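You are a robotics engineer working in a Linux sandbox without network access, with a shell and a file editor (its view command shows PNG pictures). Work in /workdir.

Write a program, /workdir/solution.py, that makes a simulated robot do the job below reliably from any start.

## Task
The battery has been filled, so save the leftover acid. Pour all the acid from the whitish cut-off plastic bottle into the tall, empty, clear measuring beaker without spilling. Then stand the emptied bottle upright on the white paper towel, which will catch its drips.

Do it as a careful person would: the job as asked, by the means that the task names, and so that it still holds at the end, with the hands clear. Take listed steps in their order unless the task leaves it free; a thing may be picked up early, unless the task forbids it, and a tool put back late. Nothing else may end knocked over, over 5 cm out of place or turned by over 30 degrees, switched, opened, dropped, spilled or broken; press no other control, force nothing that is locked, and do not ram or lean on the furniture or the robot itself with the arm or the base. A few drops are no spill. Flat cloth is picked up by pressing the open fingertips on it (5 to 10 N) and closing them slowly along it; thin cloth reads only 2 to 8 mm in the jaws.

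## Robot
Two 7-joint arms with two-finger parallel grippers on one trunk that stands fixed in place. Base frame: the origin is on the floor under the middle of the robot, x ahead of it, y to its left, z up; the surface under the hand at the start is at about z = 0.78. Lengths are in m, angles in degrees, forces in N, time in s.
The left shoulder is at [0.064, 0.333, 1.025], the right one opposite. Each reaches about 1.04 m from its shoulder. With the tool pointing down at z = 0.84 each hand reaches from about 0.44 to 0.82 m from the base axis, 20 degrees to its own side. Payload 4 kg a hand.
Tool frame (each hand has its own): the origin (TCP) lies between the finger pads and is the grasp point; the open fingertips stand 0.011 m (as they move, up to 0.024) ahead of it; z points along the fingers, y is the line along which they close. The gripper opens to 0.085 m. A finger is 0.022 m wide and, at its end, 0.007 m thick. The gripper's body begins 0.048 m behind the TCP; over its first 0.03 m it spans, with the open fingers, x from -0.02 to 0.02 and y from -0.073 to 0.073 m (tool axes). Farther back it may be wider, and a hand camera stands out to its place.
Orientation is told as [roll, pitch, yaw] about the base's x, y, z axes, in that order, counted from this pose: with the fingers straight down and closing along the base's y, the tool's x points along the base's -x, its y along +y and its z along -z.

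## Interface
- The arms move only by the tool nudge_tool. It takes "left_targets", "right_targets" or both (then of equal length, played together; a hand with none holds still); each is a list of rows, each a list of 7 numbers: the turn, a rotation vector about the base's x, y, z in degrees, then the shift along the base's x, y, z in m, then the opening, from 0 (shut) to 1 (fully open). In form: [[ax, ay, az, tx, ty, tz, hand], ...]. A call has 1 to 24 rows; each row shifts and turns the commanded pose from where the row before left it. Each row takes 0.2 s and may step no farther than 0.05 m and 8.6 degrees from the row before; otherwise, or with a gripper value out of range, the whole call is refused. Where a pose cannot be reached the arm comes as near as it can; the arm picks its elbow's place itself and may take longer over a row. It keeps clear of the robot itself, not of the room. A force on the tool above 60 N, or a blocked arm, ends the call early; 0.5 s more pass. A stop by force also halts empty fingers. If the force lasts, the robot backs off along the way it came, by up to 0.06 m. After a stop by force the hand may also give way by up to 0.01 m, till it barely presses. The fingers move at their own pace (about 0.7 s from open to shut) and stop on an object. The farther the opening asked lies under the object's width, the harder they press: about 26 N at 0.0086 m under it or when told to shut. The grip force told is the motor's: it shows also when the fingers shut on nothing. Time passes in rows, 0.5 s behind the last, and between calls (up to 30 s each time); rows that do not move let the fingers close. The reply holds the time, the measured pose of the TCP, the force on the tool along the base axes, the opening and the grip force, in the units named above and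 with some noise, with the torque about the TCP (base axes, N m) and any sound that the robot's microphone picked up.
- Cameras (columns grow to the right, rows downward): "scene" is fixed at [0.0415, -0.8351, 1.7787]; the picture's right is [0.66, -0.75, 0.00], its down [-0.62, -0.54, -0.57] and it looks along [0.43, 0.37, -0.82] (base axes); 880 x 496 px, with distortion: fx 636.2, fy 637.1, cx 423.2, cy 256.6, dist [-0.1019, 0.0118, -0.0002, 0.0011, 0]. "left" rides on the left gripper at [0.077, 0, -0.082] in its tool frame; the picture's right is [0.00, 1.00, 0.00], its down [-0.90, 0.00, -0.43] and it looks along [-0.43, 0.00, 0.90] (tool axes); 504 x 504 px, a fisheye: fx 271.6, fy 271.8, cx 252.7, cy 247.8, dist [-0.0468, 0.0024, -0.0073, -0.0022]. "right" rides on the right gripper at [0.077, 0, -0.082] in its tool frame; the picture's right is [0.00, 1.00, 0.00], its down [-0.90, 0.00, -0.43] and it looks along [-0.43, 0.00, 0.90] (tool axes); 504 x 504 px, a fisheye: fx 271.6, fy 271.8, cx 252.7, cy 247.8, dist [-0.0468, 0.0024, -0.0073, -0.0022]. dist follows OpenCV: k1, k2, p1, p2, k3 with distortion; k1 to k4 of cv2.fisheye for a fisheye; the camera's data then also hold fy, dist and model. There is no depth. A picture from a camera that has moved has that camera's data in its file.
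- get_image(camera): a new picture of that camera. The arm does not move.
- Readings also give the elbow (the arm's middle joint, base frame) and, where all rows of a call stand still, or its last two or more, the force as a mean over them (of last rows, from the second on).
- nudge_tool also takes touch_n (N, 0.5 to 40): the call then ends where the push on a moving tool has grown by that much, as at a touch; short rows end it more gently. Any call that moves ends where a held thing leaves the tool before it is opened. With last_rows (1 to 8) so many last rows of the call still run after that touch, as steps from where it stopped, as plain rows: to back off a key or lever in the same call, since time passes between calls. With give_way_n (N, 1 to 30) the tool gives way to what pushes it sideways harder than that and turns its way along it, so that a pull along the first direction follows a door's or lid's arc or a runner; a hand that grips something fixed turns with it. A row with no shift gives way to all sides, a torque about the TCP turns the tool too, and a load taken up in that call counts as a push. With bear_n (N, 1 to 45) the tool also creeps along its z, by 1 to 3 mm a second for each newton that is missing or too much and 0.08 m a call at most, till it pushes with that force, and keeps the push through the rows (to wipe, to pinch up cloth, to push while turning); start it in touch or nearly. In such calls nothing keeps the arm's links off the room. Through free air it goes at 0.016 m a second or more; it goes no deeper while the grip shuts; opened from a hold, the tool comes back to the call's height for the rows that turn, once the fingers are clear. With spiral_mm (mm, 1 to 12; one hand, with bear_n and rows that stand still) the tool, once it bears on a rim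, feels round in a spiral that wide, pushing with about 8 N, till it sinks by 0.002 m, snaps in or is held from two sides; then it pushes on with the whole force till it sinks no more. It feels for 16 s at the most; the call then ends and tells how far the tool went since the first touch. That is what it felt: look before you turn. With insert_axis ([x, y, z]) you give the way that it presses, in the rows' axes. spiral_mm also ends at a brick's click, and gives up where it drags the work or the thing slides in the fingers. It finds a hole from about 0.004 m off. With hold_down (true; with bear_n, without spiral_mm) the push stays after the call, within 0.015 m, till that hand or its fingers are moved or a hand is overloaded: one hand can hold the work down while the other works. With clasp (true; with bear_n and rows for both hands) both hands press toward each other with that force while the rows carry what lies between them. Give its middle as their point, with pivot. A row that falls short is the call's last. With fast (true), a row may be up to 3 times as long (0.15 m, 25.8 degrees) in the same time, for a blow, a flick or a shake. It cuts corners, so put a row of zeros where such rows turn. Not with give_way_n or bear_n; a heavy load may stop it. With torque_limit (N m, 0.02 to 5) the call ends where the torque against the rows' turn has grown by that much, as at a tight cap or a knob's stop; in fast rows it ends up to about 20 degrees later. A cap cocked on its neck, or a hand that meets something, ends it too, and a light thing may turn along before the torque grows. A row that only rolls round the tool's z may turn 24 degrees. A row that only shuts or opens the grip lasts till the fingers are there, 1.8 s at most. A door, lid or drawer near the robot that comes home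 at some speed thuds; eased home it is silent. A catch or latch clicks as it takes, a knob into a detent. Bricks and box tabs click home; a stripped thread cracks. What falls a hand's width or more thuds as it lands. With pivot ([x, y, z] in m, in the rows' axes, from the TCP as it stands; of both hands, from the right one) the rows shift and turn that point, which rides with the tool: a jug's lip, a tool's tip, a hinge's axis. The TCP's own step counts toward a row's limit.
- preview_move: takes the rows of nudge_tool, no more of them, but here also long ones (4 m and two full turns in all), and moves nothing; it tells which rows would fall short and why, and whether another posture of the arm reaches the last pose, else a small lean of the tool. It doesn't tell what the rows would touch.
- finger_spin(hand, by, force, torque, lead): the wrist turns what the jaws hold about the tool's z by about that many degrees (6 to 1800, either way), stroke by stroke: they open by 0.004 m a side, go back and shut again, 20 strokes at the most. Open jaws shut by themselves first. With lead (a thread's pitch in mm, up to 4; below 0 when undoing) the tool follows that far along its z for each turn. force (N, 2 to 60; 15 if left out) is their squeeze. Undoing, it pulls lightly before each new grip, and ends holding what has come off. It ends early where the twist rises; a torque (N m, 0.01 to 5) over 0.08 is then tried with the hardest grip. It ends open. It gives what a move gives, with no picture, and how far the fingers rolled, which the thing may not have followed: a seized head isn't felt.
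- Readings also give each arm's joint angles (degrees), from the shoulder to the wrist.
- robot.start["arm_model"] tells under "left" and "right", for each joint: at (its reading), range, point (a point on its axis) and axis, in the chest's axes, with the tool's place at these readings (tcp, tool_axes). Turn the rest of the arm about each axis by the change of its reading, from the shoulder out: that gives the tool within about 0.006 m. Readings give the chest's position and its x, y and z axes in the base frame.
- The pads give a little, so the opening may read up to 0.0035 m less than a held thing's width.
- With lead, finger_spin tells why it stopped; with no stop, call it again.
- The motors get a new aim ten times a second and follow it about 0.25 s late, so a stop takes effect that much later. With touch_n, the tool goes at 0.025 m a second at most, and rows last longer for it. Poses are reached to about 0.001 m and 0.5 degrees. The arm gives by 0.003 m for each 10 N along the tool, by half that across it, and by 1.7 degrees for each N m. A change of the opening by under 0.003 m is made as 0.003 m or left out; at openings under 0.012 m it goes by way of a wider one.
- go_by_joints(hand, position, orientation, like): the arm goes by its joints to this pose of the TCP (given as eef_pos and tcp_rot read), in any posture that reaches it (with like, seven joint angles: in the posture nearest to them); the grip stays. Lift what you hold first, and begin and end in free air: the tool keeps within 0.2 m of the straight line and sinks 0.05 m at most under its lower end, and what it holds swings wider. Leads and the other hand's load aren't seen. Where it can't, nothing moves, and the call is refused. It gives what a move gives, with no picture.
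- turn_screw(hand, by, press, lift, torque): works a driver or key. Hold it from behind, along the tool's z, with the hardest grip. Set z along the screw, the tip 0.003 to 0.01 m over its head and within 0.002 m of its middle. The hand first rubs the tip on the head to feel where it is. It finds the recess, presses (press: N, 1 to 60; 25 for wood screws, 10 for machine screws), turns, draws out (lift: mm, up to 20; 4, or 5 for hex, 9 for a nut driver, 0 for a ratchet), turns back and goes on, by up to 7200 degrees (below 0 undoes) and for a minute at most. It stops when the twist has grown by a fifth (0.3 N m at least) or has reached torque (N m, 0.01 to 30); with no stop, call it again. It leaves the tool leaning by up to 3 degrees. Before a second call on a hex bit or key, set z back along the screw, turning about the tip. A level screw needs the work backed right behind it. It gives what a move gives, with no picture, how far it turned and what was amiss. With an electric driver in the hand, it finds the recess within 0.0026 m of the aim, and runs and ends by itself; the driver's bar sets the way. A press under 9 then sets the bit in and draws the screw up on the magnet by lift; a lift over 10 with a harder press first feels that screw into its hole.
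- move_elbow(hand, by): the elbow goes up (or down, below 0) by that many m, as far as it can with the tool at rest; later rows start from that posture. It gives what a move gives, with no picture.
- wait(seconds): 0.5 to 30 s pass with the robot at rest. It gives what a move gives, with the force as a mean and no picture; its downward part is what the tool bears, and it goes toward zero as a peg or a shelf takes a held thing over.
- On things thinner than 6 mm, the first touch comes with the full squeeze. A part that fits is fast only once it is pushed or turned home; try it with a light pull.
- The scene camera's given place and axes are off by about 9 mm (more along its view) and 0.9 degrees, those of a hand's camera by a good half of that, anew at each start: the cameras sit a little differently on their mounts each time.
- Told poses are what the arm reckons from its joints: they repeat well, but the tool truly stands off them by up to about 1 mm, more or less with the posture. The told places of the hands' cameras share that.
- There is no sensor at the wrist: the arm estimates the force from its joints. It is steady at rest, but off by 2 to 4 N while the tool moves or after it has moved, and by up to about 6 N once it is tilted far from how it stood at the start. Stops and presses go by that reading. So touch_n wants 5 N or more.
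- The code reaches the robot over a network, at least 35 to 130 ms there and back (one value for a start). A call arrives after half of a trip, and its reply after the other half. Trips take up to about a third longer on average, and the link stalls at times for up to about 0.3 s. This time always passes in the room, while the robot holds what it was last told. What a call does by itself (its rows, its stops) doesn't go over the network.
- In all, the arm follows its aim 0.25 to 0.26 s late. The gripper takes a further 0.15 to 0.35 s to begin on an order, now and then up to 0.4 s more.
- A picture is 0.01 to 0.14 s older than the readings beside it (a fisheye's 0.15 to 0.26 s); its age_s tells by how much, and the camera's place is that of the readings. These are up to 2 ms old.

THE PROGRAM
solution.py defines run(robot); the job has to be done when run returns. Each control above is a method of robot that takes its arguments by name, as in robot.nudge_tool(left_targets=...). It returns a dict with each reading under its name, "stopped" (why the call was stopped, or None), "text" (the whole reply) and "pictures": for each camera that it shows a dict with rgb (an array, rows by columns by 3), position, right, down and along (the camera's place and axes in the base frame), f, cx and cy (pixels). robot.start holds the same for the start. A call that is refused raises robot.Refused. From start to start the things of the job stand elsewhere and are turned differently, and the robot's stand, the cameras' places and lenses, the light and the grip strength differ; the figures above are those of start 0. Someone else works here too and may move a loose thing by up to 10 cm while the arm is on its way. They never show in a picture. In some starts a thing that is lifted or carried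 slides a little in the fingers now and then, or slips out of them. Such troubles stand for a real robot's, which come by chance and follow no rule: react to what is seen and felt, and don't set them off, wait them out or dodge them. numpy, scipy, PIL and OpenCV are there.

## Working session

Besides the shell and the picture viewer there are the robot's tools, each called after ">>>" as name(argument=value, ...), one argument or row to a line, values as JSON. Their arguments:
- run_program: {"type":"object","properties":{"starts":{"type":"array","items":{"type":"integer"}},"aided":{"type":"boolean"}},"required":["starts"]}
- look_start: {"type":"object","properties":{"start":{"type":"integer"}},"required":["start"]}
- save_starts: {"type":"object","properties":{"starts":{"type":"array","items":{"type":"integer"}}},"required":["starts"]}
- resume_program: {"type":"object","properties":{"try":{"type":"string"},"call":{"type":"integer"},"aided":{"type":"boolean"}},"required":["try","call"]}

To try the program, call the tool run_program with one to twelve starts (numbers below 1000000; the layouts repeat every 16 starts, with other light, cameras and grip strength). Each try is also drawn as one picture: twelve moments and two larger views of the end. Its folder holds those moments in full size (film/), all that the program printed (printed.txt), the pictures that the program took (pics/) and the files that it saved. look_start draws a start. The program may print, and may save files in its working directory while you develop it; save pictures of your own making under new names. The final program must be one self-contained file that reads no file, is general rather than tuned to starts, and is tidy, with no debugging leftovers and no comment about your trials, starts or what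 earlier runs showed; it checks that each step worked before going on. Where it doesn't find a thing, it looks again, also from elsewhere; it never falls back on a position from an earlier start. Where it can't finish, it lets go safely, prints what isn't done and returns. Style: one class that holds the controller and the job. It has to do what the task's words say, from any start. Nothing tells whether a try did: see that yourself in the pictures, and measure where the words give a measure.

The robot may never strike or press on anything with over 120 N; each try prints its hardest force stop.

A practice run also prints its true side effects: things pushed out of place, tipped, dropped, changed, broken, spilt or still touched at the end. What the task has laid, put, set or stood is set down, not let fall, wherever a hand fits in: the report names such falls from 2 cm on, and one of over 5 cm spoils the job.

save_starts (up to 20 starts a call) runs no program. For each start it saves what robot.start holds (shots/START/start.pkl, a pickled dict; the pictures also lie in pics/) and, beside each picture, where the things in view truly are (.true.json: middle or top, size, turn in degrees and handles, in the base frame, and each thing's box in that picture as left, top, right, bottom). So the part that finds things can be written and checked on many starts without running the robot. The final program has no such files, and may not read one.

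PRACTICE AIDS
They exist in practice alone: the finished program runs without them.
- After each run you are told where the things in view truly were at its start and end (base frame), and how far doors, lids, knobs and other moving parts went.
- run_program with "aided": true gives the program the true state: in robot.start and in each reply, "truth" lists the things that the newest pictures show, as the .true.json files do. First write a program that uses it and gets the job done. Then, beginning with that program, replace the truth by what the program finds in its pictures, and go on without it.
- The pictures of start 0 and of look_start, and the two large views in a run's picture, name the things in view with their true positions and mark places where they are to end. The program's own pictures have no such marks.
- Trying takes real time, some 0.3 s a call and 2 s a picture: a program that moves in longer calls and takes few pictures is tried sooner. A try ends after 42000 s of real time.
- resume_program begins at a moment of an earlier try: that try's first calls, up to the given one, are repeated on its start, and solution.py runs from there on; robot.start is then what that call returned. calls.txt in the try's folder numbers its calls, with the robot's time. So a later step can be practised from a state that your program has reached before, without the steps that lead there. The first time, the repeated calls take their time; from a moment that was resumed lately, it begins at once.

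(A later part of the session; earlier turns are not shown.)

View /workdir/pics/o1.png

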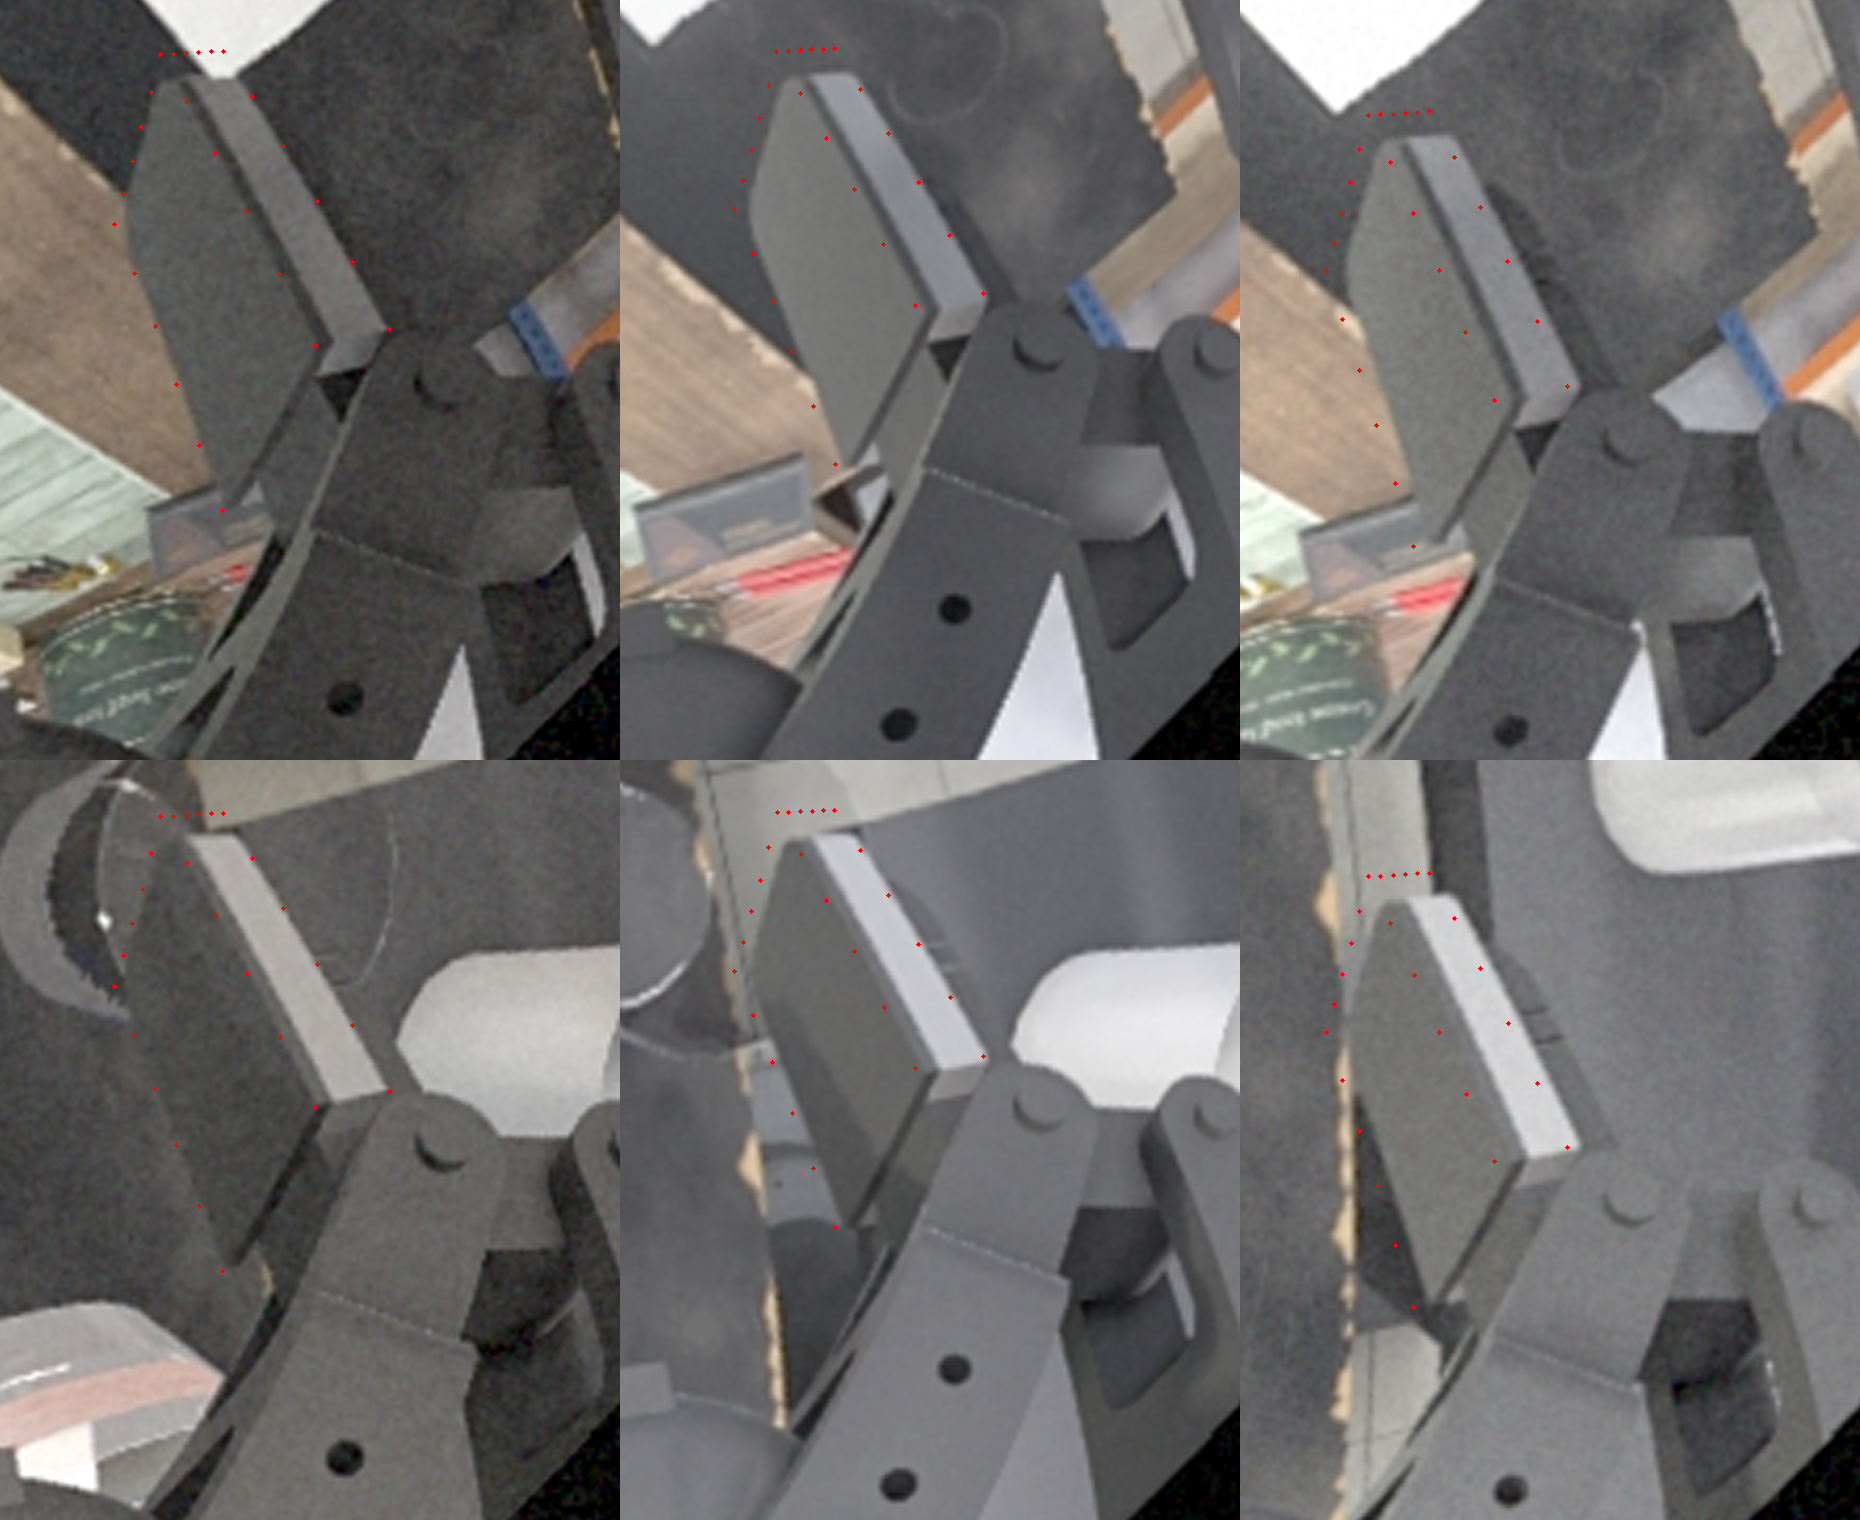

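```bash
cd /workdir/dev; ls; cat main.py | sed -n 1,380p
```

```text
a1.py
a2.py
a3.py
cal.py
collect.py
exp2.py
expbase.py
find.py
find2.py
fit.py
fit2.py
fit3.py
kin.py
logm.py
main.py
mk.sh
mont.py
off.py
ov.py
ov2.py
t1.py
t2.py
t3.py
t4.py
t5.py
tail.py
"""Pour the leftover acid into the tall beaker, then stand the emptied bottle on the paper towel.

The right arm does the job and its hand camera does all the looking. A pose is a pair (position, rotation
matrix) in the base frame. A thing's own frame stands in the middle of its foot with z up; the bottle's x
runs along its long side, toward the end that it is poured over. Angles are in degrees.
"""
import itertools
from types import SimpleNamespace

import cv2
import numpy as np
from scipy.optimize import least_squares
from scipy.spatial.transform import Rotation

UP = np.array([0.0, 0.0, 1.0])
FINGERS_DOWN = np.diag([-1.0, 1.0, -1.0])
FULLY_OPEN = 0.085
WRIST = 0.31

# Outlines are (half length, half width, squareness). "still" is the edge score that confirms a thing
# where it is expected, "found" the score that it needs anywhere else.
THINGS = {
    "bottle": SimpleNamespace(top=(0.0487, 0.0357, 3), foot=(0.0475, 0.035, 3), height=0.124, turn_step=6,
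                              still=0.42, found=0.52),
    "towel": SimpleNamespace(top=(0.062, 0.065, 30), foot=None, height=0.002, turn_step=4,
                             still=0.45, found=0.55),
    "beaker": SimpleNamespace(top=(0.0435, 0.0435, 2), foot=(0.0405, 0.0405, 2), height=0.12, turn_step=180,
                              still=0.24, found=0.33),
}
LIP = np.array([0.049, 0.0, 0.125])
BEAKER_RADIUS = 0.044
HELD_WIDTH = (0.0655, 0.073)
CARRY_HEIGHT = 0.015
FIRST_TILT, LAST_TILT = 34, 108

# Places of the tool over the bench (x, y, height, heading, dip); the first three are always used.
VIEWPOINTS = [(0.40, -0.36, 0.34, -135, 90), (0.42, -0.55, 0.32, -80, 80), (0.38, -0.30, 0.28, -95, 52),
              (0.42, -0.66, 0.28, -90, 65), (0.52, -0.42, 0.28, -90, 65), (0.40, -0.15, 0.28, -80, 65)]
HOME_POSTURE = [0, 8, 0, 85, 0, 87, -135]

# Balls (x, y, z, radius) in the tool frame that enclose the open fingers, the hand, its camera and the wrist.
HAND_BALLS = np.array([[0, y, z, r] for side in (-1, 1)
                       for y, z, r in ((0.046 * side, 0, 0.013), (0.052 * side, -0.03, 0.015),
                                       (0.05 * side, -0.065, 0.027))]
                      + [[0.077, 0, -0.09, 0.03]] + [[0, 0, -z, 0.055] for z in (0.11, 0.17, 0.24, WRIST)])
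# The right half of what the hand covers in its own camera's picture, in focal lengths from the middle.
HAND_IN_PICTURE = np.array([(0, 0.7), (0.27, 0.7), (0.41, 0.5), (0.33, 0.32), (0.33, 0.15), (0.46, 0.15),
                            (0.62, 0.38), (1, 0.45), (1, 1), (0, 1)])


class Trouble(Exception):
    """A step has not worked."""


def turn(vector):
    return Rotation.from_rotvec(vector).as_matrix()


def turn_between(first, second):
    return Rotation.from_matrix(second @ first.T).as_rotvec()


def leaning(heading, tilt=0):
    """Axes of a thing that faces the heading and is tipped forward by the tilt."""
    return Rotation.from_euler("yz", [tilt, heading], degrees=True).as_matrix()


def level(heading):
    return leaning(heading)[:, 0]


def aimed(heading, dip):
    """Axes of the tool pointing along the heading and down by the dip, jaws level and camera on top."""
    return leaning(heading, dip) @ np.array([[0.0, 0, 1], [0, -1, 0], [1, 0, 0]])


def heading_of(axes):
    """Heading of a thing's long side, told toward the robot's right."""
    return np.degrees(np.arctan2(axes[1, 0], axes[0, 0])) % 180 - 180


def compose(outer, inner):
    return outer[0] + outer[1] @ inner[0], outer[1] @ inner[1]


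def invert(pose):
    return -pose[1].T @ pose[0], pose[1].T


def between(first, second, share):
    return first[0] + share * (second[0] - first[0]), turn(share * turn_between(first[1], second[1])) @ first[1]


def apart(first, second):
    """Distance and angle between two poses."""
    return np.linalg.norm(second[0] - first[0]), np.degrees(np.linalg.norm(turn_between(first[1], second[1])))


def outline(shape, count, height=0.0):
    half_length, half_width, squareness = shape
    angle = (np.arange(count) + 0.5) * 2 * np.pi / count
    cos, sin = np.cos(angle), np.sin(angle)
    radius = (np.abs(cos / half_length) ** squareness + np.abs(sin / half_width) ** squareness) ** (-1 / squareness)
    return np.column_stack([radius * cos, radius * sin, np.full(count, height)])


def tangents(loop):
    return np.roll(loop, -1, 0) - np.roll(loop, 1, 0)


def visible_edges(name, eye):
    """Points on the edges that a thing shows to an eye in its own frame, and the edges' directions there."""
    thing = THINGS[name]
    top = outline(thing.top, 64, thing.height)
    points, directions = [top], [tangents(top)]
    if thing.foot:
        foot = outline(thing.foot, 64, 0.003)
        facing = (np.cross(tangents(foot), top - foot) * (eye - foot)).sum(1) > 0
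        shown = (facing | (name == "beaker")) & (np.arange(64) % 2 == 0)
        points.append(foot[shown])
        directions.append(tangents(foot)[shown])
        for i in np.flatnonzero(facing != np.roll(facing, 1)):
            low, high = (foot[i] + foot[i - 1]) / 2, (top[i] + top[i - 1]) / 2
            count = 1 + int(13 * np.linalg.norm((eye - high)[:2]) / np.linalg.norm(eye - high))
            points.append(low + np.outer((np.arange(count) + 0.5) / count, high - low))
            directions.append(np.tile(high - low, (count, 1)))
    directions = np.vstack(directions)
    return np.vstack(points), directions / np.linalg.norm(directions, axis=1)[:, None]


def project(view, points):
    local = (points - view.origin) @ view.axes
    radius = np.hypot(local[..., 0], local[..., 1]) + 1e-12
    angle = np.minimum(np.arctan2(radius, local[..., 2]), 1.25)
    scale = angle * np.polyval(np.r_[view.dist[::-1], 1], angle ** 2) / radius
    return local[..., :2] * scale[..., None] * view.focal + view.centre


def sample(picture, pixels):
    return cv2.remap(picture, pixels.astype(np.float32), None, cv2.INTER_LINEAR)


def edge_field(gray, seen, blur=1.0):
    """Direction of the edges as a doubled angle: size about 1 on any clear edge, however faint, 0 elsewhere."""
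    gray = cv2.GaussianBlur(gray, (0, 0), 0.7)
    gx, gy = cv2.Sobel(gray, -1, 1, 0), cv2.Sobel(gray, -1, 0, 1)
    tensor = cv2.GaussianBlur(np.dstack([gx * gx + gy * gy, gy * gy - gx * gx, -2 * gx * gy]), (0, 0), blur)
    energy = tensor[..., 0]
    grain = 2 * np.percentile(energy[seen > 0.5], 25) + 0.006 if seen.max() > 0.5 else 1.0
    weight = seen / (0.65 * energy + 0.35 * cv2.dilate(energy, np.ones((5, 5))) + grain)
    return (tensor[..., 1:] * weight[..., None]).astype(np.float32)


def edge_support(view, points, directions):
    """For each row of points: the summed agreement with the picture's edges, and how many are in sight."""
    pixels = project(view, points)
    step = project(view, points + 0.002 * directions) - pixels
    angle = 2 * np.arctan2(step[..., 1], step[..., 0])
    field = sample(view.edges, pixels)
    return (field[..., 0] * np.cos(angle) + field[..., 1] * np.sin(angle)).sum(1), sample(view.seen, pixels).sum(1)


def close_up(view):
    """The view with coarse edges and nothing left out, for what is right before the lens."""
    return SimpleNamespace(**{**vars(view), "seen": view.lens, "edges": edge_field(view.gray, view.lens, 4.0)})


def fit(name, views, pose, span, steps=9):
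    """Best pose of a thing within the span (shifts, then turns, in its own frame), and its edge score."""
    span, middle = np.array(span, float), THINGS[name].height / 2 * UP
    for _ in range(4):
        grid = np.stack(np.meshgrid(*[np.linspace(-s, s, steps if s else 1) for s in span]), -1).reshape(-1, 6)
        rotations = pose[1] @ turn(np.radians(grid[:, 3:]))
        positions = pose[0] + (grid[:, :3] + middle) @ pose[1].T - rotations @ middle
        support, in_sight, count = 0, 0, 0
        for view in views:
            points, directions = visible_edges(name, pose[1].T @ (view.origin - pose[0]))
            turned = rotations.transpose(0, 2, 1)
            agreed, seen = edge_support(view, positions[:, None] + points @ turned, directions @ turned)
            support, in_sight, count = support + agreed, in_sight + seen, count + len(points)
        scores = support / np.maximum(in_sight, 0.6 * count)
        best = scores.argmax()
        pose, span, steps = (positions[best], rotations[best]), span * 2.6 / (steps - 1), 7
    return pose, scores[best]


def features(view):
    """Rays (camera frame) and descriptors of the corners in a picture."""
    gray = np.clip(view.gray * 15.8, 0, 255).astype(np.uint8)
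    sift = cv2.SIFT_create(contrastThreshold=0.02, enable_precise_upscale=True)
    corners, descriptors = sift.detectAndCompute(gray, view.seen.astype(np.uint8))
    matrix = np.array([[view.focal[0], 0, view.centre[0]], [0, view.focal[1], view.centre[1]], [0, 0, 1]])
    flat = cv2.fisheye.undistortPoints(np.array([[c.pt] for c in corners]), matrix, view.dist).reshape(-1, 2)
    rays = np.column_stack([flat, np.ones(len(flat))])
    return rays / np.linalg.norm(rays, axis=1)[:, None], np.sqrt(descriptors / descriptors.sum(1, keepdims=True))


def ray_miss(first, second, first_rays, second_rays):
    """By how many pixels pairs of rays from two views miss each other."""
    baseline = second.origin - first.origin
    a, b = first_rays @ first.axes.T, second_rays @ second.axes.T
    across_a, across_b = np.cross(baseline, a), np.cross(baseline, b)
    return (across_a * b).sum(1) / np.sqrt((across_a ** 2 + across_b ** 2).sum(1)) * first.focal[0]


def shared_corners(views):
    """For each two views, the rays of the corners that both show."""
    pairs = []
    for (a, (a_rays, a_marks)), (b, (b_rays, b_marks)) in itertools.combinations([(v, features(v)) for v in views], 2):
        if np.linalg.norm(a.origin - b.origin) < 0.04:
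            continue
        distance = np.sqrt(np.maximum(2 - 2 * a_marks @ b_marks.T, 0))
        partner, nearest = distance.argmin(1), np.sort(distance, axis=1)
        mutual = distance.argmin(0)[partner] == np.arange(len(partner))
        rides_along = np.linalg.norm(a_rays - b_rays[partner], axis=1) < 0.015
        plausible = np.abs(ray_miss(a, b, a_rays, b_rays[partner])) < 10
        good = mutual & (nearest[:, 0] < 0.82 * nearest[:, 1]) & plausible & ~rides_along
        pairs.append((a, b, a_rays[good], b_rays[partner[good]]))
    return pairs


class AcidSaver:
    def __init__(self, robot):
        self.robot = robot
        self.state = robot.start
        self.opening = {"left": 1.0, "right": 1.0}
        self.mount = np.zeros(3), np.eye(3)  # the hand camera's true pose in its told frame
        self.bench = 0.78
        self.far_side = None  # x up to which the bench is taken to be clear
        self.where = {}  # the things' poses as last seen standing
        self.held = None  # the bottle's pose in the tool frame
        self.sight_error = None  # the held bottle's true pose in the frame that the pictures give for it
        self.way_back = []  # the bottle's poses that lead away from the beaker
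        self.emptied = False

        model = robot.start["arm_model"]["right"]
        chest, chest_axes = np.array(robot.start["chest position"]), np.array(robot.start["chest axes"])
        axes = np.array(model["axis"]) @ chest_axes
        self.arm = SimpleNamespace(
            at=np.radians(model["at"]), limits=np.radians(model["range"]),
            points=np.array(model["point"]) @ chest_axes + chest, axes=axes / np.linalg.norm(axes, axis=1)[:, None],
            tool=(np.array(model["tcp"]) @ chest_axes + chest, (np.array(model["tool_axes"]) @ chest_axes).T))

    # ---- Moving

    def tool(self, hand="right"):
        rotation = Rotation.from_euler("xyz", self.state[hand + "_tcp_rot"], degrees=True).as_matrix()
        return np.array(self.state[hand + "_eef_pos"]), rotation @ FINGERS_DOWN

    def rows(self, poses, hand="right"):
        poses = [self.tool(hand)] + list(poses)
        return [np.r_[np.degrees(turn_between(a[1], b[1])), b[0] - a[0], self.opening[hand]].tolist()
                for a, b in zip(poses, poses[1:])]

    def send(self, poses, hand="right", **options):
        self.state = self.robot.nudge_tool(**{hand + "_targets": self.rows(poses, hand)}, **options)
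        if self.held is not None and not self.gripping():
            raise Trouble("the bottle has left the fingers")
        if self.state["stopped"] and "touch_n" not in options:
            raise Trouble(self.state["stopped"])

    def glide(self, way, speed=0.18, rate=35, hand="right"):
        """Move through the poses with gentle starts and stops, and check that the last one is reached."""
        way = [self.tool(hand)] + list(way)
        times = np.cumsum([0] + [max(*np.divide(apart(a, b), (speed, rate)), 1e-3) for a, b in zip(way, way[1:])])
        cuts = np.linspace(0, times[-1], int(np.ceil(times[-1] / 4)) + 1)
        for begin, end in zip(cuts, cuts[1:]):
            count = int(np.ceil((end - begin) / 0.2)) + 2
            pace = np.minimum(3, np.minimum(np.arange(count) + 1, count - np.arange(count)))
            marks = np.interp(begin + (end - begin) * np.cumsum(pace) / pace.sum(), times, np.arange(len(way)))
            legs = np.minimum(marks.astype(int), len(way) - 2)
            poses = [between(way[leg], way[leg + 1], mark - leg) for leg, mark in zip(legs, marks)]
            self.send(poses + poses[-1:], hand)
        distance, angle = apart(self.tool(hand), way[-1])
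        if hand == "right" and (distance > 0.005 or angle > 2):
            raise Trouble("the arm has not reached its aim")

    def lower_to_touch(self, depth):
        """Feel straight down by at most the depth; tell how far the tool went."""
        position, rotation = self.tool()
        drops = np.linspace(0, depth, min(24, int(depth / 0.002) + 2))[1:]
        self.send([(position - drop * UP, rotation) for drop in drops], touch_n=7)
        return position[2] - self.tool()[0][2]

    def set_jaws(self, width, rows=1):
        self.opening["right"] = min(1.0, width / FULLY_OPEN)
        self.send([self.tool()] * rows)

    def gripping(self):
        return HELD_WIDTH[0] < self.state["right_grip_width"] < HELD_WIDTH[1]

    def holding_at(self, bottle):
        """The tool pose that puts the held bottle in the given pose."""
        return compose(bottle, invert(self.held))

    def carry(self, way, speed=0.07, rate=14):
        self.glide([self.holding_at(bottle) for bottle in way], speed, rate)

    def viewpoint(self, index):
        x, y, height, heading, dip = VIEWPOINTS[index]
        return np.array([x, y, self.bench + height]), aimed(heading, dip)

    def park_left_arm(self):
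        position, rotation = self.tool("left")
        shoulder = np.array(self.state["chest position"]) + [0.064, 0.333, 0]
        bearing = np.arctan2(position[1] - shoulder[1], position[0] - shoulder[0])
        self.glide([(shoulder + [0.44, 0.03, 0.14], turn(-bearing * UP) @ rotation)], 0.22, 38, "left")

    def go_home(self):
        """Go high over the bench, into the posture from which the side grasp and the pour are in reach."""
        position, rotation = self.viewpoint(0)
        orientation = Rotation.from_matrix(rotation @ FINGERS_DOWN).as_euler("xyz", degrees=True)
        try:
            self.state = self.robot.go_by_joints(hand="right", position=position.tolist(),
                                                 orientation=orientation.tolist(), like=HOME_POSTURE)
        except self.robot.Refused as refusal:
            print("Keeping the arm's posture:", refusal)
        self.glide([(position, rotation)])

    # ---- Planning

    def chain(self, joints):
        """The tool's pose and the joints' points and axes at the given joint angles (radians)."""
        link, points, axes = (np.zeros(3), np.eye(3)), [], []
        turns = turn(self.arm.axes * (joints - self.arm.at)[:, None])
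        for point, axis, rotation in zip(self.arm.points, self.arm.axes, turns):
            points.append(link[0] + link[1] @ point)
            axes.append(link[1] @ axis)
            link = compose(link, (point - rotation @ point, rotation))
        return compose(link, self.arm.tool), np.array(points), np.array(axes)

    def steps_along(self, way):
        way = [self.tool()] + list(way)
        for a, b in zip(way, way[1:]):
            count = 1 + int(max(np.divide(apart(a, b), (0.03, 7))))
            yield from (between(a, b, (i + 1) / count) for i in range(count))

    def joint_room(self, way):
        """The least distance of any joint from its end along the way; negative where it can't be followed."""
        joints, room = np.radians(self.state["right_joint angles"]), np.inf
        for position, rotation in self.steps_along(way):
            for _ in range(3):
                tool, points, axes = self.chain(joints)
                error = np.r_[position - tool[0], 0.3 * turn_between(tool[1], rotation)]
                jacobian = np.vstack([np.cross(axes, tool[0] - points).T, 0.3 * axes.T])
                joints = joints + jacobian.T @ np.linalg.solve(jacobian @ jacobian.T + 1e-4 * np.eye(6), error)
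            if np.linalg.norm(error) > 0.003:
                return -np.inf
            room = min(room, (joints - self.arm.limits[:, 0]).min(), (self.arm.limits[:, 1] - joints).min())
        return np.degrees(room)

    def clearance(self, way):
        """The least gap between the beaker and the hand, with what it holds, along the way."""
        balls = HAND_BALLS
        if self.held is not None:
            shell = np.vstack([outline(THINGS["bottle"].top, 16, z) for z in np.linspace(0, LIP[2], 5)])
            balls = np.vstack([balls, np.column_stack([shell @ self.held[1].T + self.held[0], np.zeros(len(shell))])])
        centres = np.array([position + balls[:, :3] @ rotation.T for position, rotation in self.steps_along(way)])
        offset = centres - self.where["beaker"][0]
        beside = np.maximum(np.hypot(offset[..., 0], offset[..., 1]) - BEAKER_RADIUS, 0)
        above = np.maximum(offset[..., 2] - THINGS["beaker"].height, 0)
        return (np.hypot(beside, above) - balls[:, 3]).min()

    def choose(self, plans):
        """The choice of the best plan that the arm can follow, or None.

        A plan is (choice, cost, way that must clear the beaker, way that follows it).
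        """
        ranked = []
        for choice, cost, way, onward in plans:
            gap = self.clearance(way)
            if gap < 0.006:
                continue
            wrists = [position - WRIST * rotation[:, 2] for position, rotation in way + onward]
            overhang = max([0] + [wrist[0] - self.far_side for wrist in wrists if wrist[2] < self.bench + 0.25])
            merit = min(self.joint_room(way + onward), 15) + 400 * min(gap - 0.03, 0) - 300 * overhang - cost
            ranked.append((merit, choice, way + onward))
        for merit, choice, way in sorted(ranked, key=lambda entry: -entry[0])[:12]:
            if merit > -60 and "would fall short" not in self.robot.preview_move(right_targets=self.rows(way))["text"]:
                return choice
```

```bash
cd /workdir/dev; cat main.py | sed -n 381,800p
```

```text
        return None

    # ---- Seeing

    def view_of(self, picture):
        gray = np.sqrt(np.asarray(picture["rgb"], np.float32).mean(2) + 4)
        focal, centre = np.array([picture["f"], picture["fy"]]), np.array([picture["cx"], picture["cy"]])
        rows, columns = np.indices(gray.shape)
        lens = (np.hypot(columns - centre[0], rows - centre[1]) < 0.965 * focal[0]).astype(np.float32)
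        hand = [(HAND_IN_PICTURE * (side, 1) * focal + centre).astype(np.int32) for side in (-1, 1)]
        seen = cv2.fillPoly(lens.copy(), hand, 0)
        axes = Rotation.from_matrix(np.column_stack([picture["right"], picture["down"], picture["along"]]))
        view = SimpleNamespace(gray=gray, lens=lens, seen=seen, edges=edge_field(gray, seen), focal=focal,
                               centre=centre, dist=np.array(picture["dist"]),
                               told=(np.array(picture["position"]), axes.as_matrix()))
        view.origin, view.axes = compose(view.told, self.mount)
        return view

    def look(self):
        return self.view_of(self.robot.get_image(camera="right")["pictures"]["right"])

    def calibrate(self, views):
        """Find how the camera really sits on the hand, and the bench's height, from corners seen in several views."""
        pairs = shared_corners(views)
        spread = np.array([0.004, 0.004, 0.008, 0.008, 0.008, 0.008])

        def misses(error):
            self.mount = (error * spread)[:3], turn((error * spread)[3:])
            for view in views:
                view.origin, view.axes = compose(view.told, self.mount)
            return np.concatenate([ray_miss(*pair) for pair in pairs] + [0.3 * error])

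        error = np.zeros(6)
        for tolerance in (2.0, 0.7, 0.3):
            error = least_squares(misses, error, loss="cauchy", f_scale=tolerance).x
        if np.sum(np.abs(misses(error)) < 0.5) < 80:
            raise Trouble("the pictures share too few corners to set the camera right")

        heights = []
        for first, second, first_rays, second_rays in pairs:
            a, b = first_rays @ first.axes.T, second_rays @ second.axes.T
            normal = np.cross(a, b)
            parallax = (normal ** 2).sum(1)
            reach = (np.cross(second.origin - first.origin, b) * normal).sum(1) / np.maximum(parallax, 1e-9)
            heights.extend((first.origin[2] + reach * a[:, 2])[parallax > 0.02])
        for window in (0.025, 0.008):
            flat = [z for z in heights if abs(z - self.bench) < window]
            self.bench = np.median(flat) if len(flat) > 20 else self.bench

    def likely_places(self, name, views, centre, reach):
        """Poses at which the thing's top and foot outlines fit the views, laid flat at their heights, best."""
        thing, cell = THINGS[name], 0.0015
        x, y = np.meshgrid(*[np.arange(c - r - 0.07, c + r + 0.07, cell) for c, r in zip(centre, reach)])
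        layers = [(thing.top, thing.height)] + [(thing.foot, 0.003)] * (name == "beaker")
        headings = np.arange(0, 180, thing.turn_step)
        scores = np.zeros((len(headings),) + x.shape, np.float32)
        for shape, height in layers:
            field = 0
            for view in views:
                pixels = project(view, np.dstack([x, y, np.full_like(x, self.bench + height)]))
                field = field + edge_field(sample(view.gray, pixels), sample(view.seen, pixels))
            for score, heading in zip(scores, headings):
                loop = outline(shape, 240) @ leaning(heading).T
                half = int(np.abs(loop).max() / cell) + 2
                angle = 2 * np.arctan2(tangents(loop)[:, 1], tangents(loop)[:, 0])
                column, row = (np.round(loop[:, :2] / cell).astype(int) + half).T
                for channel, weights in enumerate((np.cos(angle), np.sin(angle))):
                    kernel = np.zeros((2 * half + 1,) * 2, np.float32)
                    np.add.at(kernel, (row, column), weights)
                    score += cv2.filter2D(field[..., channel], -1, kernel, borderType=cv2.BORDER_CONSTANT)
        best, places = scores.max(0), []
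        best[(np.abs(x - centre[0]) > reach[0]) | (np.abs(y - centre[1]) > reach[1])] = -np.inf
        if name == "beaker" and self.held is None and "bottle" in self.where:
            best[np.hypot(x - self.where["bottle"][0][0], y - self.where["bottle"][0][1]) < 0.07] = -np.inf
        for _ in range(6):
            row, column = np.unravel_index(best.argmax(), best.shape)
            heading = headings[scores[:, row, column].argmax()]
            places.append((np.array([x[row, column], y[row, column], self.bench]), leaning(heading)))
            best[np.hypot(x - x[row, column], y - y[row, column]) < 0.015] = -np.inf
        return places

    @staticmethod
    def looks_white(views, pose):
        """Whether each side of a towel in this pose is brighter within than without."""
        edge, contrasts = outline(THINGS["towel"].top, 64), []
        for view in views:
            inner, outer = (project(view, pose[0] + scale * edge @ pose[1].T)[None] for scale in (0.88, 1.12))
            seen = np.minimum(sample(view.seen, inner), sample(view.seen, outer)) > 0.99
            contrasts.extend((sample(view.gray, inner) - sample(view.gray, outer))[seen])
        return len(contrasts) > 0 and np.mean(np.array(contrasts) > 0.25) > 0.65

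    def spot(self, name, views, anywhere=False):
        """Find a standing thing and note its pose. Tell how far that is from the last one, or None if unseen."""
        thing, before = THINGS[name], self.where.get(name)
        if anywhere:
            places = self.likely_places(name, views, (0.42, -0.42), (0.28, 0.5))
        else:
            places = [before] + self.likely_places(name, views, before[0][:2], (0.11, 0.11))
        best, best_score = None, 0
        for place in places:
            pose, score = fit(name, views, place, (0.008, 0.008, 0, 0, 0, 8 * (name != "beaker")))
            expected = before is not None and np.linalg.norm(pose[0] - before[0]) < 0.008
            score -= thing.still if expected else thing.found
            if score > best_score and (name != "towel" or self.looks_white(views, pose)):
                best, best_score = pose, score
        if best is None:
            return None
        self.where[name] = best[0], leaning(heading_of(best[1]))
        return np.inf if before is None else np.linalg.norm(best[0] - before[0])

    def survey(self):
        """Look over the bench from several places until all three things are found."""
        self.go_home()
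        views, missing = [], list(THINGS)
        for index in range(len(VIEWPOINTS)):
            if index:
                self.glide([self.viewpoint(index)], 0.22, 38)
            views.append(self.look())
            if index < 2:
                continue
            if self.far_side is None:
                self.calibrate([self.view_of(self.robot.start["pictures"]["right"])] + views)
            for chosen in (views[-3:], views[-1:]):
                missing = [name for name in missing if self.spot(name, chosen, anywhere=True) is None]
            if not missing or (self.emptied and missing == ["beaker"]):
                self.far_side = self.far_side or max(pose[0][0] for pose in self.where.values()) + 0.1
                return
        raise Trouble("can't find the " + " or the ".join(missing))

    def look_in_hand(self):
        """Take a picture and follow any slide of the bottle in the fingers."""
        view = self.look()
        bottle = compose(self.tool(), self.held)
        pose, score = fit("bottle", [close_up(view)], bottle, (0.021, 0, 0.021, 0, 18, 0), 17)
        if score < 0.4:
            raise Trouble("the bottle is not seen in the fingers")
        if self.sight_error is None:
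            distance, angle = apart(pose, bottle)
            if distance > 0.012 or angle > 6:
                raise Trouble("the fingers have not taken the bottle as planned")
            self.sight_error = compose(invert(pose), bottle)
        pose = compose(pose, self.sight_error)
        distance, angle = apart(compose(pose, (LIP, np.eye(3))), compose(bottle, (LIP, np.eye(3))))
        if distance > 0.002 or angle > 2.5:
            self.held = compose(invert(self.tool()), pose)
        return view

    def past_bottle(self, view):
        """The view without the part that the held bottle covers."""
        position, rotation = compose(self.tool(), self.held)
        shell = np.vstack([outline(THINGS["bottle"].top, 48, z) for z in (0, LIP[2])])
        hull = cv2.convexHull(project(view, position + shell @ rotation.T).astype(np.int32))
        seen = cv2.erode(cv2.fillConvexPoly(view.seen.copy(), hull, 0), np.ones((9, 9)))
        return SimpleNamespace(**{**vars(view), "seen": seen, "edges": view.edges * seen[..., None]})

    def stream_shows(self, view):
        """Whether the two banks of a stream show on the bottle's lower wall."""
        position, rotation = compose(self.tool(), self.held)
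        half_length, half_width, squareness = THINGS["bottle"].top
        across = np.linspace(-0.75, 0.75, 40)
        wall = (half_length - 0.002) * (1 - np.abs(across) ** squareness) ** (1 / squareness)
        heights = np.linspace(0.04, 0.11, 20)
        lines = np.stack(np.broadcast_arrays(wall[:, None], half_width * across[:, None], heights), -1)
        support, _ = edge_support(close_up(view), position + lines @ rotation.T, rotation[:, 2])
        return min(support[across < 0].max(), support[across > 0].max()) > 0.5 * len(heights)

    def bottle_on_towel(self):
        position, rotation = compose(invert(self.where["towel"]), self.where["bottle"])
        foot = position + outline(THINGS["bottle"].foot, 32) @ rotation.T
        return np.all(np.abs(foot[:, :2]) < THINGS["towel"].top[:2])

    # ---- Taking the bottle

    @staticmethod
    def side_way(foot, heading):
        """Three poses to look from, then the grasp across the bottle's narrow width."""
        rotation, grasp = aimed(heading, 15), foot - 0.012 * level(heading) + 0.062 * UP
        return [(foot - 0.06 * level(heading) + 0.2 * UP, aimed(heading, 50)),
                (grasp - 0.11 * rotation[:, 2], rotation), (grasp - 0.065 * level(heading), rotation),
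                (grasp, rotation)]

    @staticmethod
    def top_way(foot, heading):
        """Two poses to look from, then the grasp just under the rim."""
        return [(foot + height * UP, aimed(heading, 90)) for height in (0.2, 0.15, 0.095)]

    def approach(self, way_to, heading):
        """Come up to the bottle, looking at each stop. Tell the grasp pose, or None if something has moved."""
        stop = 0
        while True:
            way = way_to(self.where["bottle"][0], heading)
            if stop == len(way) - 1:
                return way[-1]
            self.glide([way[stop]])
            view = self.look()
            shift = self.spot("bottle", [view])
            if shift is None:
                raise Trouble("the bottle is not where it was")
            twist = (heading_of(self.where["bottle"][1]) - heading + 90) % 180 - 90
            if stop == 0:
                self.spot("beaker", [view])
            if shift > 0.008 or abs(twist) > 8 or self.clearance(way[stop:]) < 0.003:
                self.glide(way[stop::-1])
                return None
            heading += twist / 2
            stop += 1

    def grasp(self):
        """Close the fingers gently and check that they hold the bottle."""
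        for width, rows in ((0.074, 1), (0.069, 1), (0.063, 3)):
            self.set_jaws(width, rows)
        if not self.gripping():
            raise Trouble("the fingers have not closed on the bottle")
        position, rotation = self.tool()
        foot, across = self.where["bottle"][0], rotation[:, 1]
        foot = foot - across * (across @ (foot - position))
        heading = np.degrees(np.arctan2(across[0], -across[1]))
        self.held, self.sight_error = compose(invert(self.tool()), (foot, leaning(heading))), None
        self.look_in_hand()
        return foot, heading

    def set_down(self, foot, heading):
        """Lower the bottle until it stands, then open the fingers."""
        for _ in range(3):
            height = compose(self.tool(), self.held)[0][2] - foot[2]
            self.lower_to_touch(max(height, 0) + 0.008)
            if compose(self.tool(), self.held)[0][2] < foot[2] + 0.008:
                self.where["bottle"] = foot, leaning(heading)
                self.held = None
                self.set_jaws(FULLY_OPEN)
                return
        raise Trouble("something keeps the bottle from coming down")

    def turn_bottle(self):
        """Take the bottle from above and stand it so that it can be taken from the side."""
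        foot, heading = self.where["bottle"][0], heading_of(self.where["bottle"][1])
        to_towel = self.where["towel"][0] - foot
        plans = []
        for shift, first, last in itertools.product((0, 0.04, 0.08), (heading, heading - 180, heading + 180),
                                                    range(-115, -55, 10)):
            if abs(first + 90) > 110 or (shift and np.linalg.norm(to_towel) - shift < 0.13):
                continue
            offset = shift * to_towel / np.linalg.norm(to_towel)
            way = self.top_way(foot, first) + self.top_way(foot + offset, last)[::-1] + self.side_way(foot + offset, last)
            plans.append(((first, last, offset), 100 * shift + 0.1 * abs(last + 85), way, []))
        choice = self.choose(plans)
        if choice is None:
            raise Trouble("no way to take the bottle")
        first, last, offset = choice
        grasp = self.approach(self.top_way, first)
        if grasp is None:
            return
        self.glide([(grasp[0] + 0.042 * UP, grasp[1])])
        if self.lower_to_touch(0.042) < 0.034:
            raise Trouble("a finger has met the bottle's rim")
        foot, first = self.grasp()
        self.carry([(foot + 0.008 * UP, leaning(first))], 0.03)
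        self.carry([(foot + offset + 0.008 * UP, leaning(last))], 0.05, 25)
        self.look_in_hand()
        self.carry([(foot + offset + 0.008 * UP, leaning(last))])
        self.set_down(foot + offset, last)
        self.glide([(foot + offset + 0.2 * UP, self.tool()[1])], 0.08)
        if self.spot("bottle", [self.look()]) is None:
            raise Trouble("the bottle is not standing where it was put")

    def pick_up(self):
        for _ in range(7):
            foot, heading = self.where["bottle"][0], heading_of(self.where["bottle"][1])
            way = self.side_way(foot, heading)
            overhang = foot[0] - WRIST * level(heading)[0] - self.far_side
            if not (-120 < heading < -45 and overhang < 0.03 and self.choose([(True, 0, way, [])])):
                self.turn_bottle()
                continue
            grasp = self.approach(self.side_way, heading)
            if grasp is not None:
                self.glide([grasp], 0.05)
                foot, heading = self.grasp()
                self.carry([(foot + CARRY_HEIGHT * UP, leaning(heading))], 0.04)
                self.look_in_hand()
                return
        raise Trouble("the bottle could not be taken")

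    # ---- Pouring

    def at_beaker(self, heading, tilt, short=0.0, above=None):
        """The tilted bottle with its lip short of the beaker's middle and above its rim.

        Left to itself, the lip is as low as lets the bottle's wall pass over the rim.
        """
        if above is None:
            above = max(0, (BEAKER_RADIUS - short) / np.tan(np.radians(tilt))) + 0.01
        rotation = leaning(heading, tilt)
        lip = self.where["beaker"][0] - short * level(heading) + (THINGS["beaker"].height + above) * UP
        return lip - rotation @ LIP, rotation

    def far_aim(self, heading):
        return self.at_beaker(heading, 26, 0.125, 0.055)

    def near_aim(self, heading):
        return self.at_beaker(heading, FIRST_TILT, 0.065, 0.02)

    def go_to_beaker(self):
        """Carry the bottle to where the camera sees the beaker past it; tell the heading to pour along."""
        foot, rotation = compose(self.tool(), self.held)
        detours = ([], 0), ([(foot - 0.08 * level(heading_of(rotation)), rotation)], 5), ([(foot + 0.14 * UP, rotation)], 15)
        plans = []
        for heading, (detour, cost) in itertools.product(range(-130, -55, 8), detours):
            way = detour + [self.far_aim(heading)]
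            pour = [self.near_aim(heading)] + [self.at_beaker(heading, tilt) for tilt in (FIRST_TILT, 70, LAST_TILT + 2)]
            plans.append(((heading, way), cost + 0.05 * abs(heading - heading_of(rotation)),
                          [self.holding_at(pose) for pose in way], [self.holding_at(pose) for pose in pour]))
        choice = self.choose(plans)
        if choice is None:
            raise Trouble("no way to bring the bottle to the beaker")
        self.carry(choice[1])
        return choice[0]

    def aim(self):
        """Bring the lip to the beaker in stages, checking at each that the beaker is there."""
        for _ in range(5):
            heading = self.go_to_beaker()
            far = self.far_aim(heading)
            shift = self.spot("beaker", [self.past_bottle(self.look_in_hand())])
            if shift is not None and shift < 0.008:
                self.way_back = [far]
                self.carry([self.near_aim(heading)], 0.05, 10)
                shift = self.spot("beaker", [self.past_bottle(self.look_in_hand())])
                if shift is not None and shift < 0.008:
                    return heading
                self.leave_beaker()
            if shift is None:
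                self.carry([self.at_beaker(heading, 26, 0.2, 0.03)])
                if self.spot("beaker", [self.past_bottle(self.look_in_hand())]) is None:
                    raise Trouble("the beaker is not where it was")
        raise Trouble("the beaker does not stay in its place")

    def leave_beaker(self):
        way, self.way_back = self.way_back[::-1], []
        if way:
            self.carry(way, 0.08, 18)

    def pour(self):
        heading = self.aim()
        self.way_back += [self.near_aim(heading), self.at_beaker(heading, FIRST_TILT)]
        self.carry(self.way_back[-1:], 0.05, 10)
        stages = np.linspace(FIRST_TILT, LAST_TILT, 7)
        for begin, end in zip(stages, stages[1:]):
            self.look_in_hand()
            self.send([self.holding_at(self.at_beaker(heading, tilt)) for tilt in np.linspace(begin, end, 14)])
            self.way_back.append(self.at_beaker(heading, end))
            if apart(compose(self.tool(), self.held), self.way_back[-1])[0] > 0.008:
                raise Trouble("the arm can't follow the pour")
        for _ in range(4):
            self.state = self.robot.wait(seconds=3)
            if not self.stream_shows(self.look_in_hand()):
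                break
        else:
            raise Trouble("the acid has not all run out")
        self.emptied = True
        self.leave_beaker()

    # ---- Standing the bottle on the towel

    def over_towel(self, heading):
        """Tipped so that the camera sees the towel through the bottle, then upright just over it."""
        middle = self.where["towel"][0]
        return [(middle - 0.1 * level(heading) + 0.08 * UP, leaning(heading, 42)), (middle + 0.02 * UP, leaning(heading))]

    def go_to_towel(self):
        foot, rotation = compose(self.tool(), self.held)
        plans = []
        for heading, rise in itertools.product(range(-110, -15, 10), (0, 0.15)):
            tipped, upright = self.over_towel(heading)
            way = [(foot + rise * UP, rotation), (tipped[0] + rise * UP, tipped[1])] * (rise > 0) + [tipped]
            after = [upright, (self.where["towel"][0] - 0.09 * level(heading), upright[1])]
            plans.append(((heading, way), 50 * rise, [self.holding_at(pose) for pose in way + after], []))
        choice = self.choose(plans)
        if choice is None:
            raise Trouble("no way to bring the bottle to the towel")
        self.carry(choice[1], 0.12, 25)
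        return choice[0]

    def stand_on_towel(self):
        for _ in range(4):
            heading = self.go_to_towel()
            shift = self.spot("towel", [self.look_in_hand()])
            if shift is None:
                position, rotation = self.over_towel(heading)[0]
                self.carry([(position + 0.13 * UP, rotation)], 0.12)
                shift = self.spot("towel", [self.look_in_hand()])
            if shift is None or shift < 0.015:
                break
        self.carry(self.over_towel(heading)[1:], 0.08, 25)
        self.look_in_hand()
        self.carry(self.over_towel(heading)[1:])
        self.set_down(self.where["towel"][0], heading)

        position, rotation = self.tool()
        self.glide([(position - 0.08 * level(heading), rotation)], 0.06)
        views = [self.look()]
        self.glide([(self.where["bottle"][0] - 0.09 * level(heading) + 0.21 * UP, aimed(heading, 55))])
        views.append(self.look())
        if self.spot("bottle", views) is None or self.spot("towel", views) is None:
            raise Trouble("the bottle is not seen standing on the towel")

    # ---- The job

    def let_go(self):
        """Stand the bottle down if it is still held, and take the open hand clear."""
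        if self.held is not None and self.gripping():
            self.leave_beaker()
            foot = self.where["towel" if self.emptied else "bottle"][0]
            position, rotation = compose(self.tool(), self.held)
            heading = np.degrees(np.arctan2(-rotation[0, 1], rotation[1, 1]))
            way = [(foot + CARRY_HEIGHT * UP, leaning(heading))]
            if self.clearance([self.holding_at(way[0])]) < 0.006:
                high = self.bench + 0.15
                way = [(np.r_[spot[:2], high], leaning(heading)) for spot in (position, foot)] + way
            self.carry(way)
            self.set_down(foot, heading)
```

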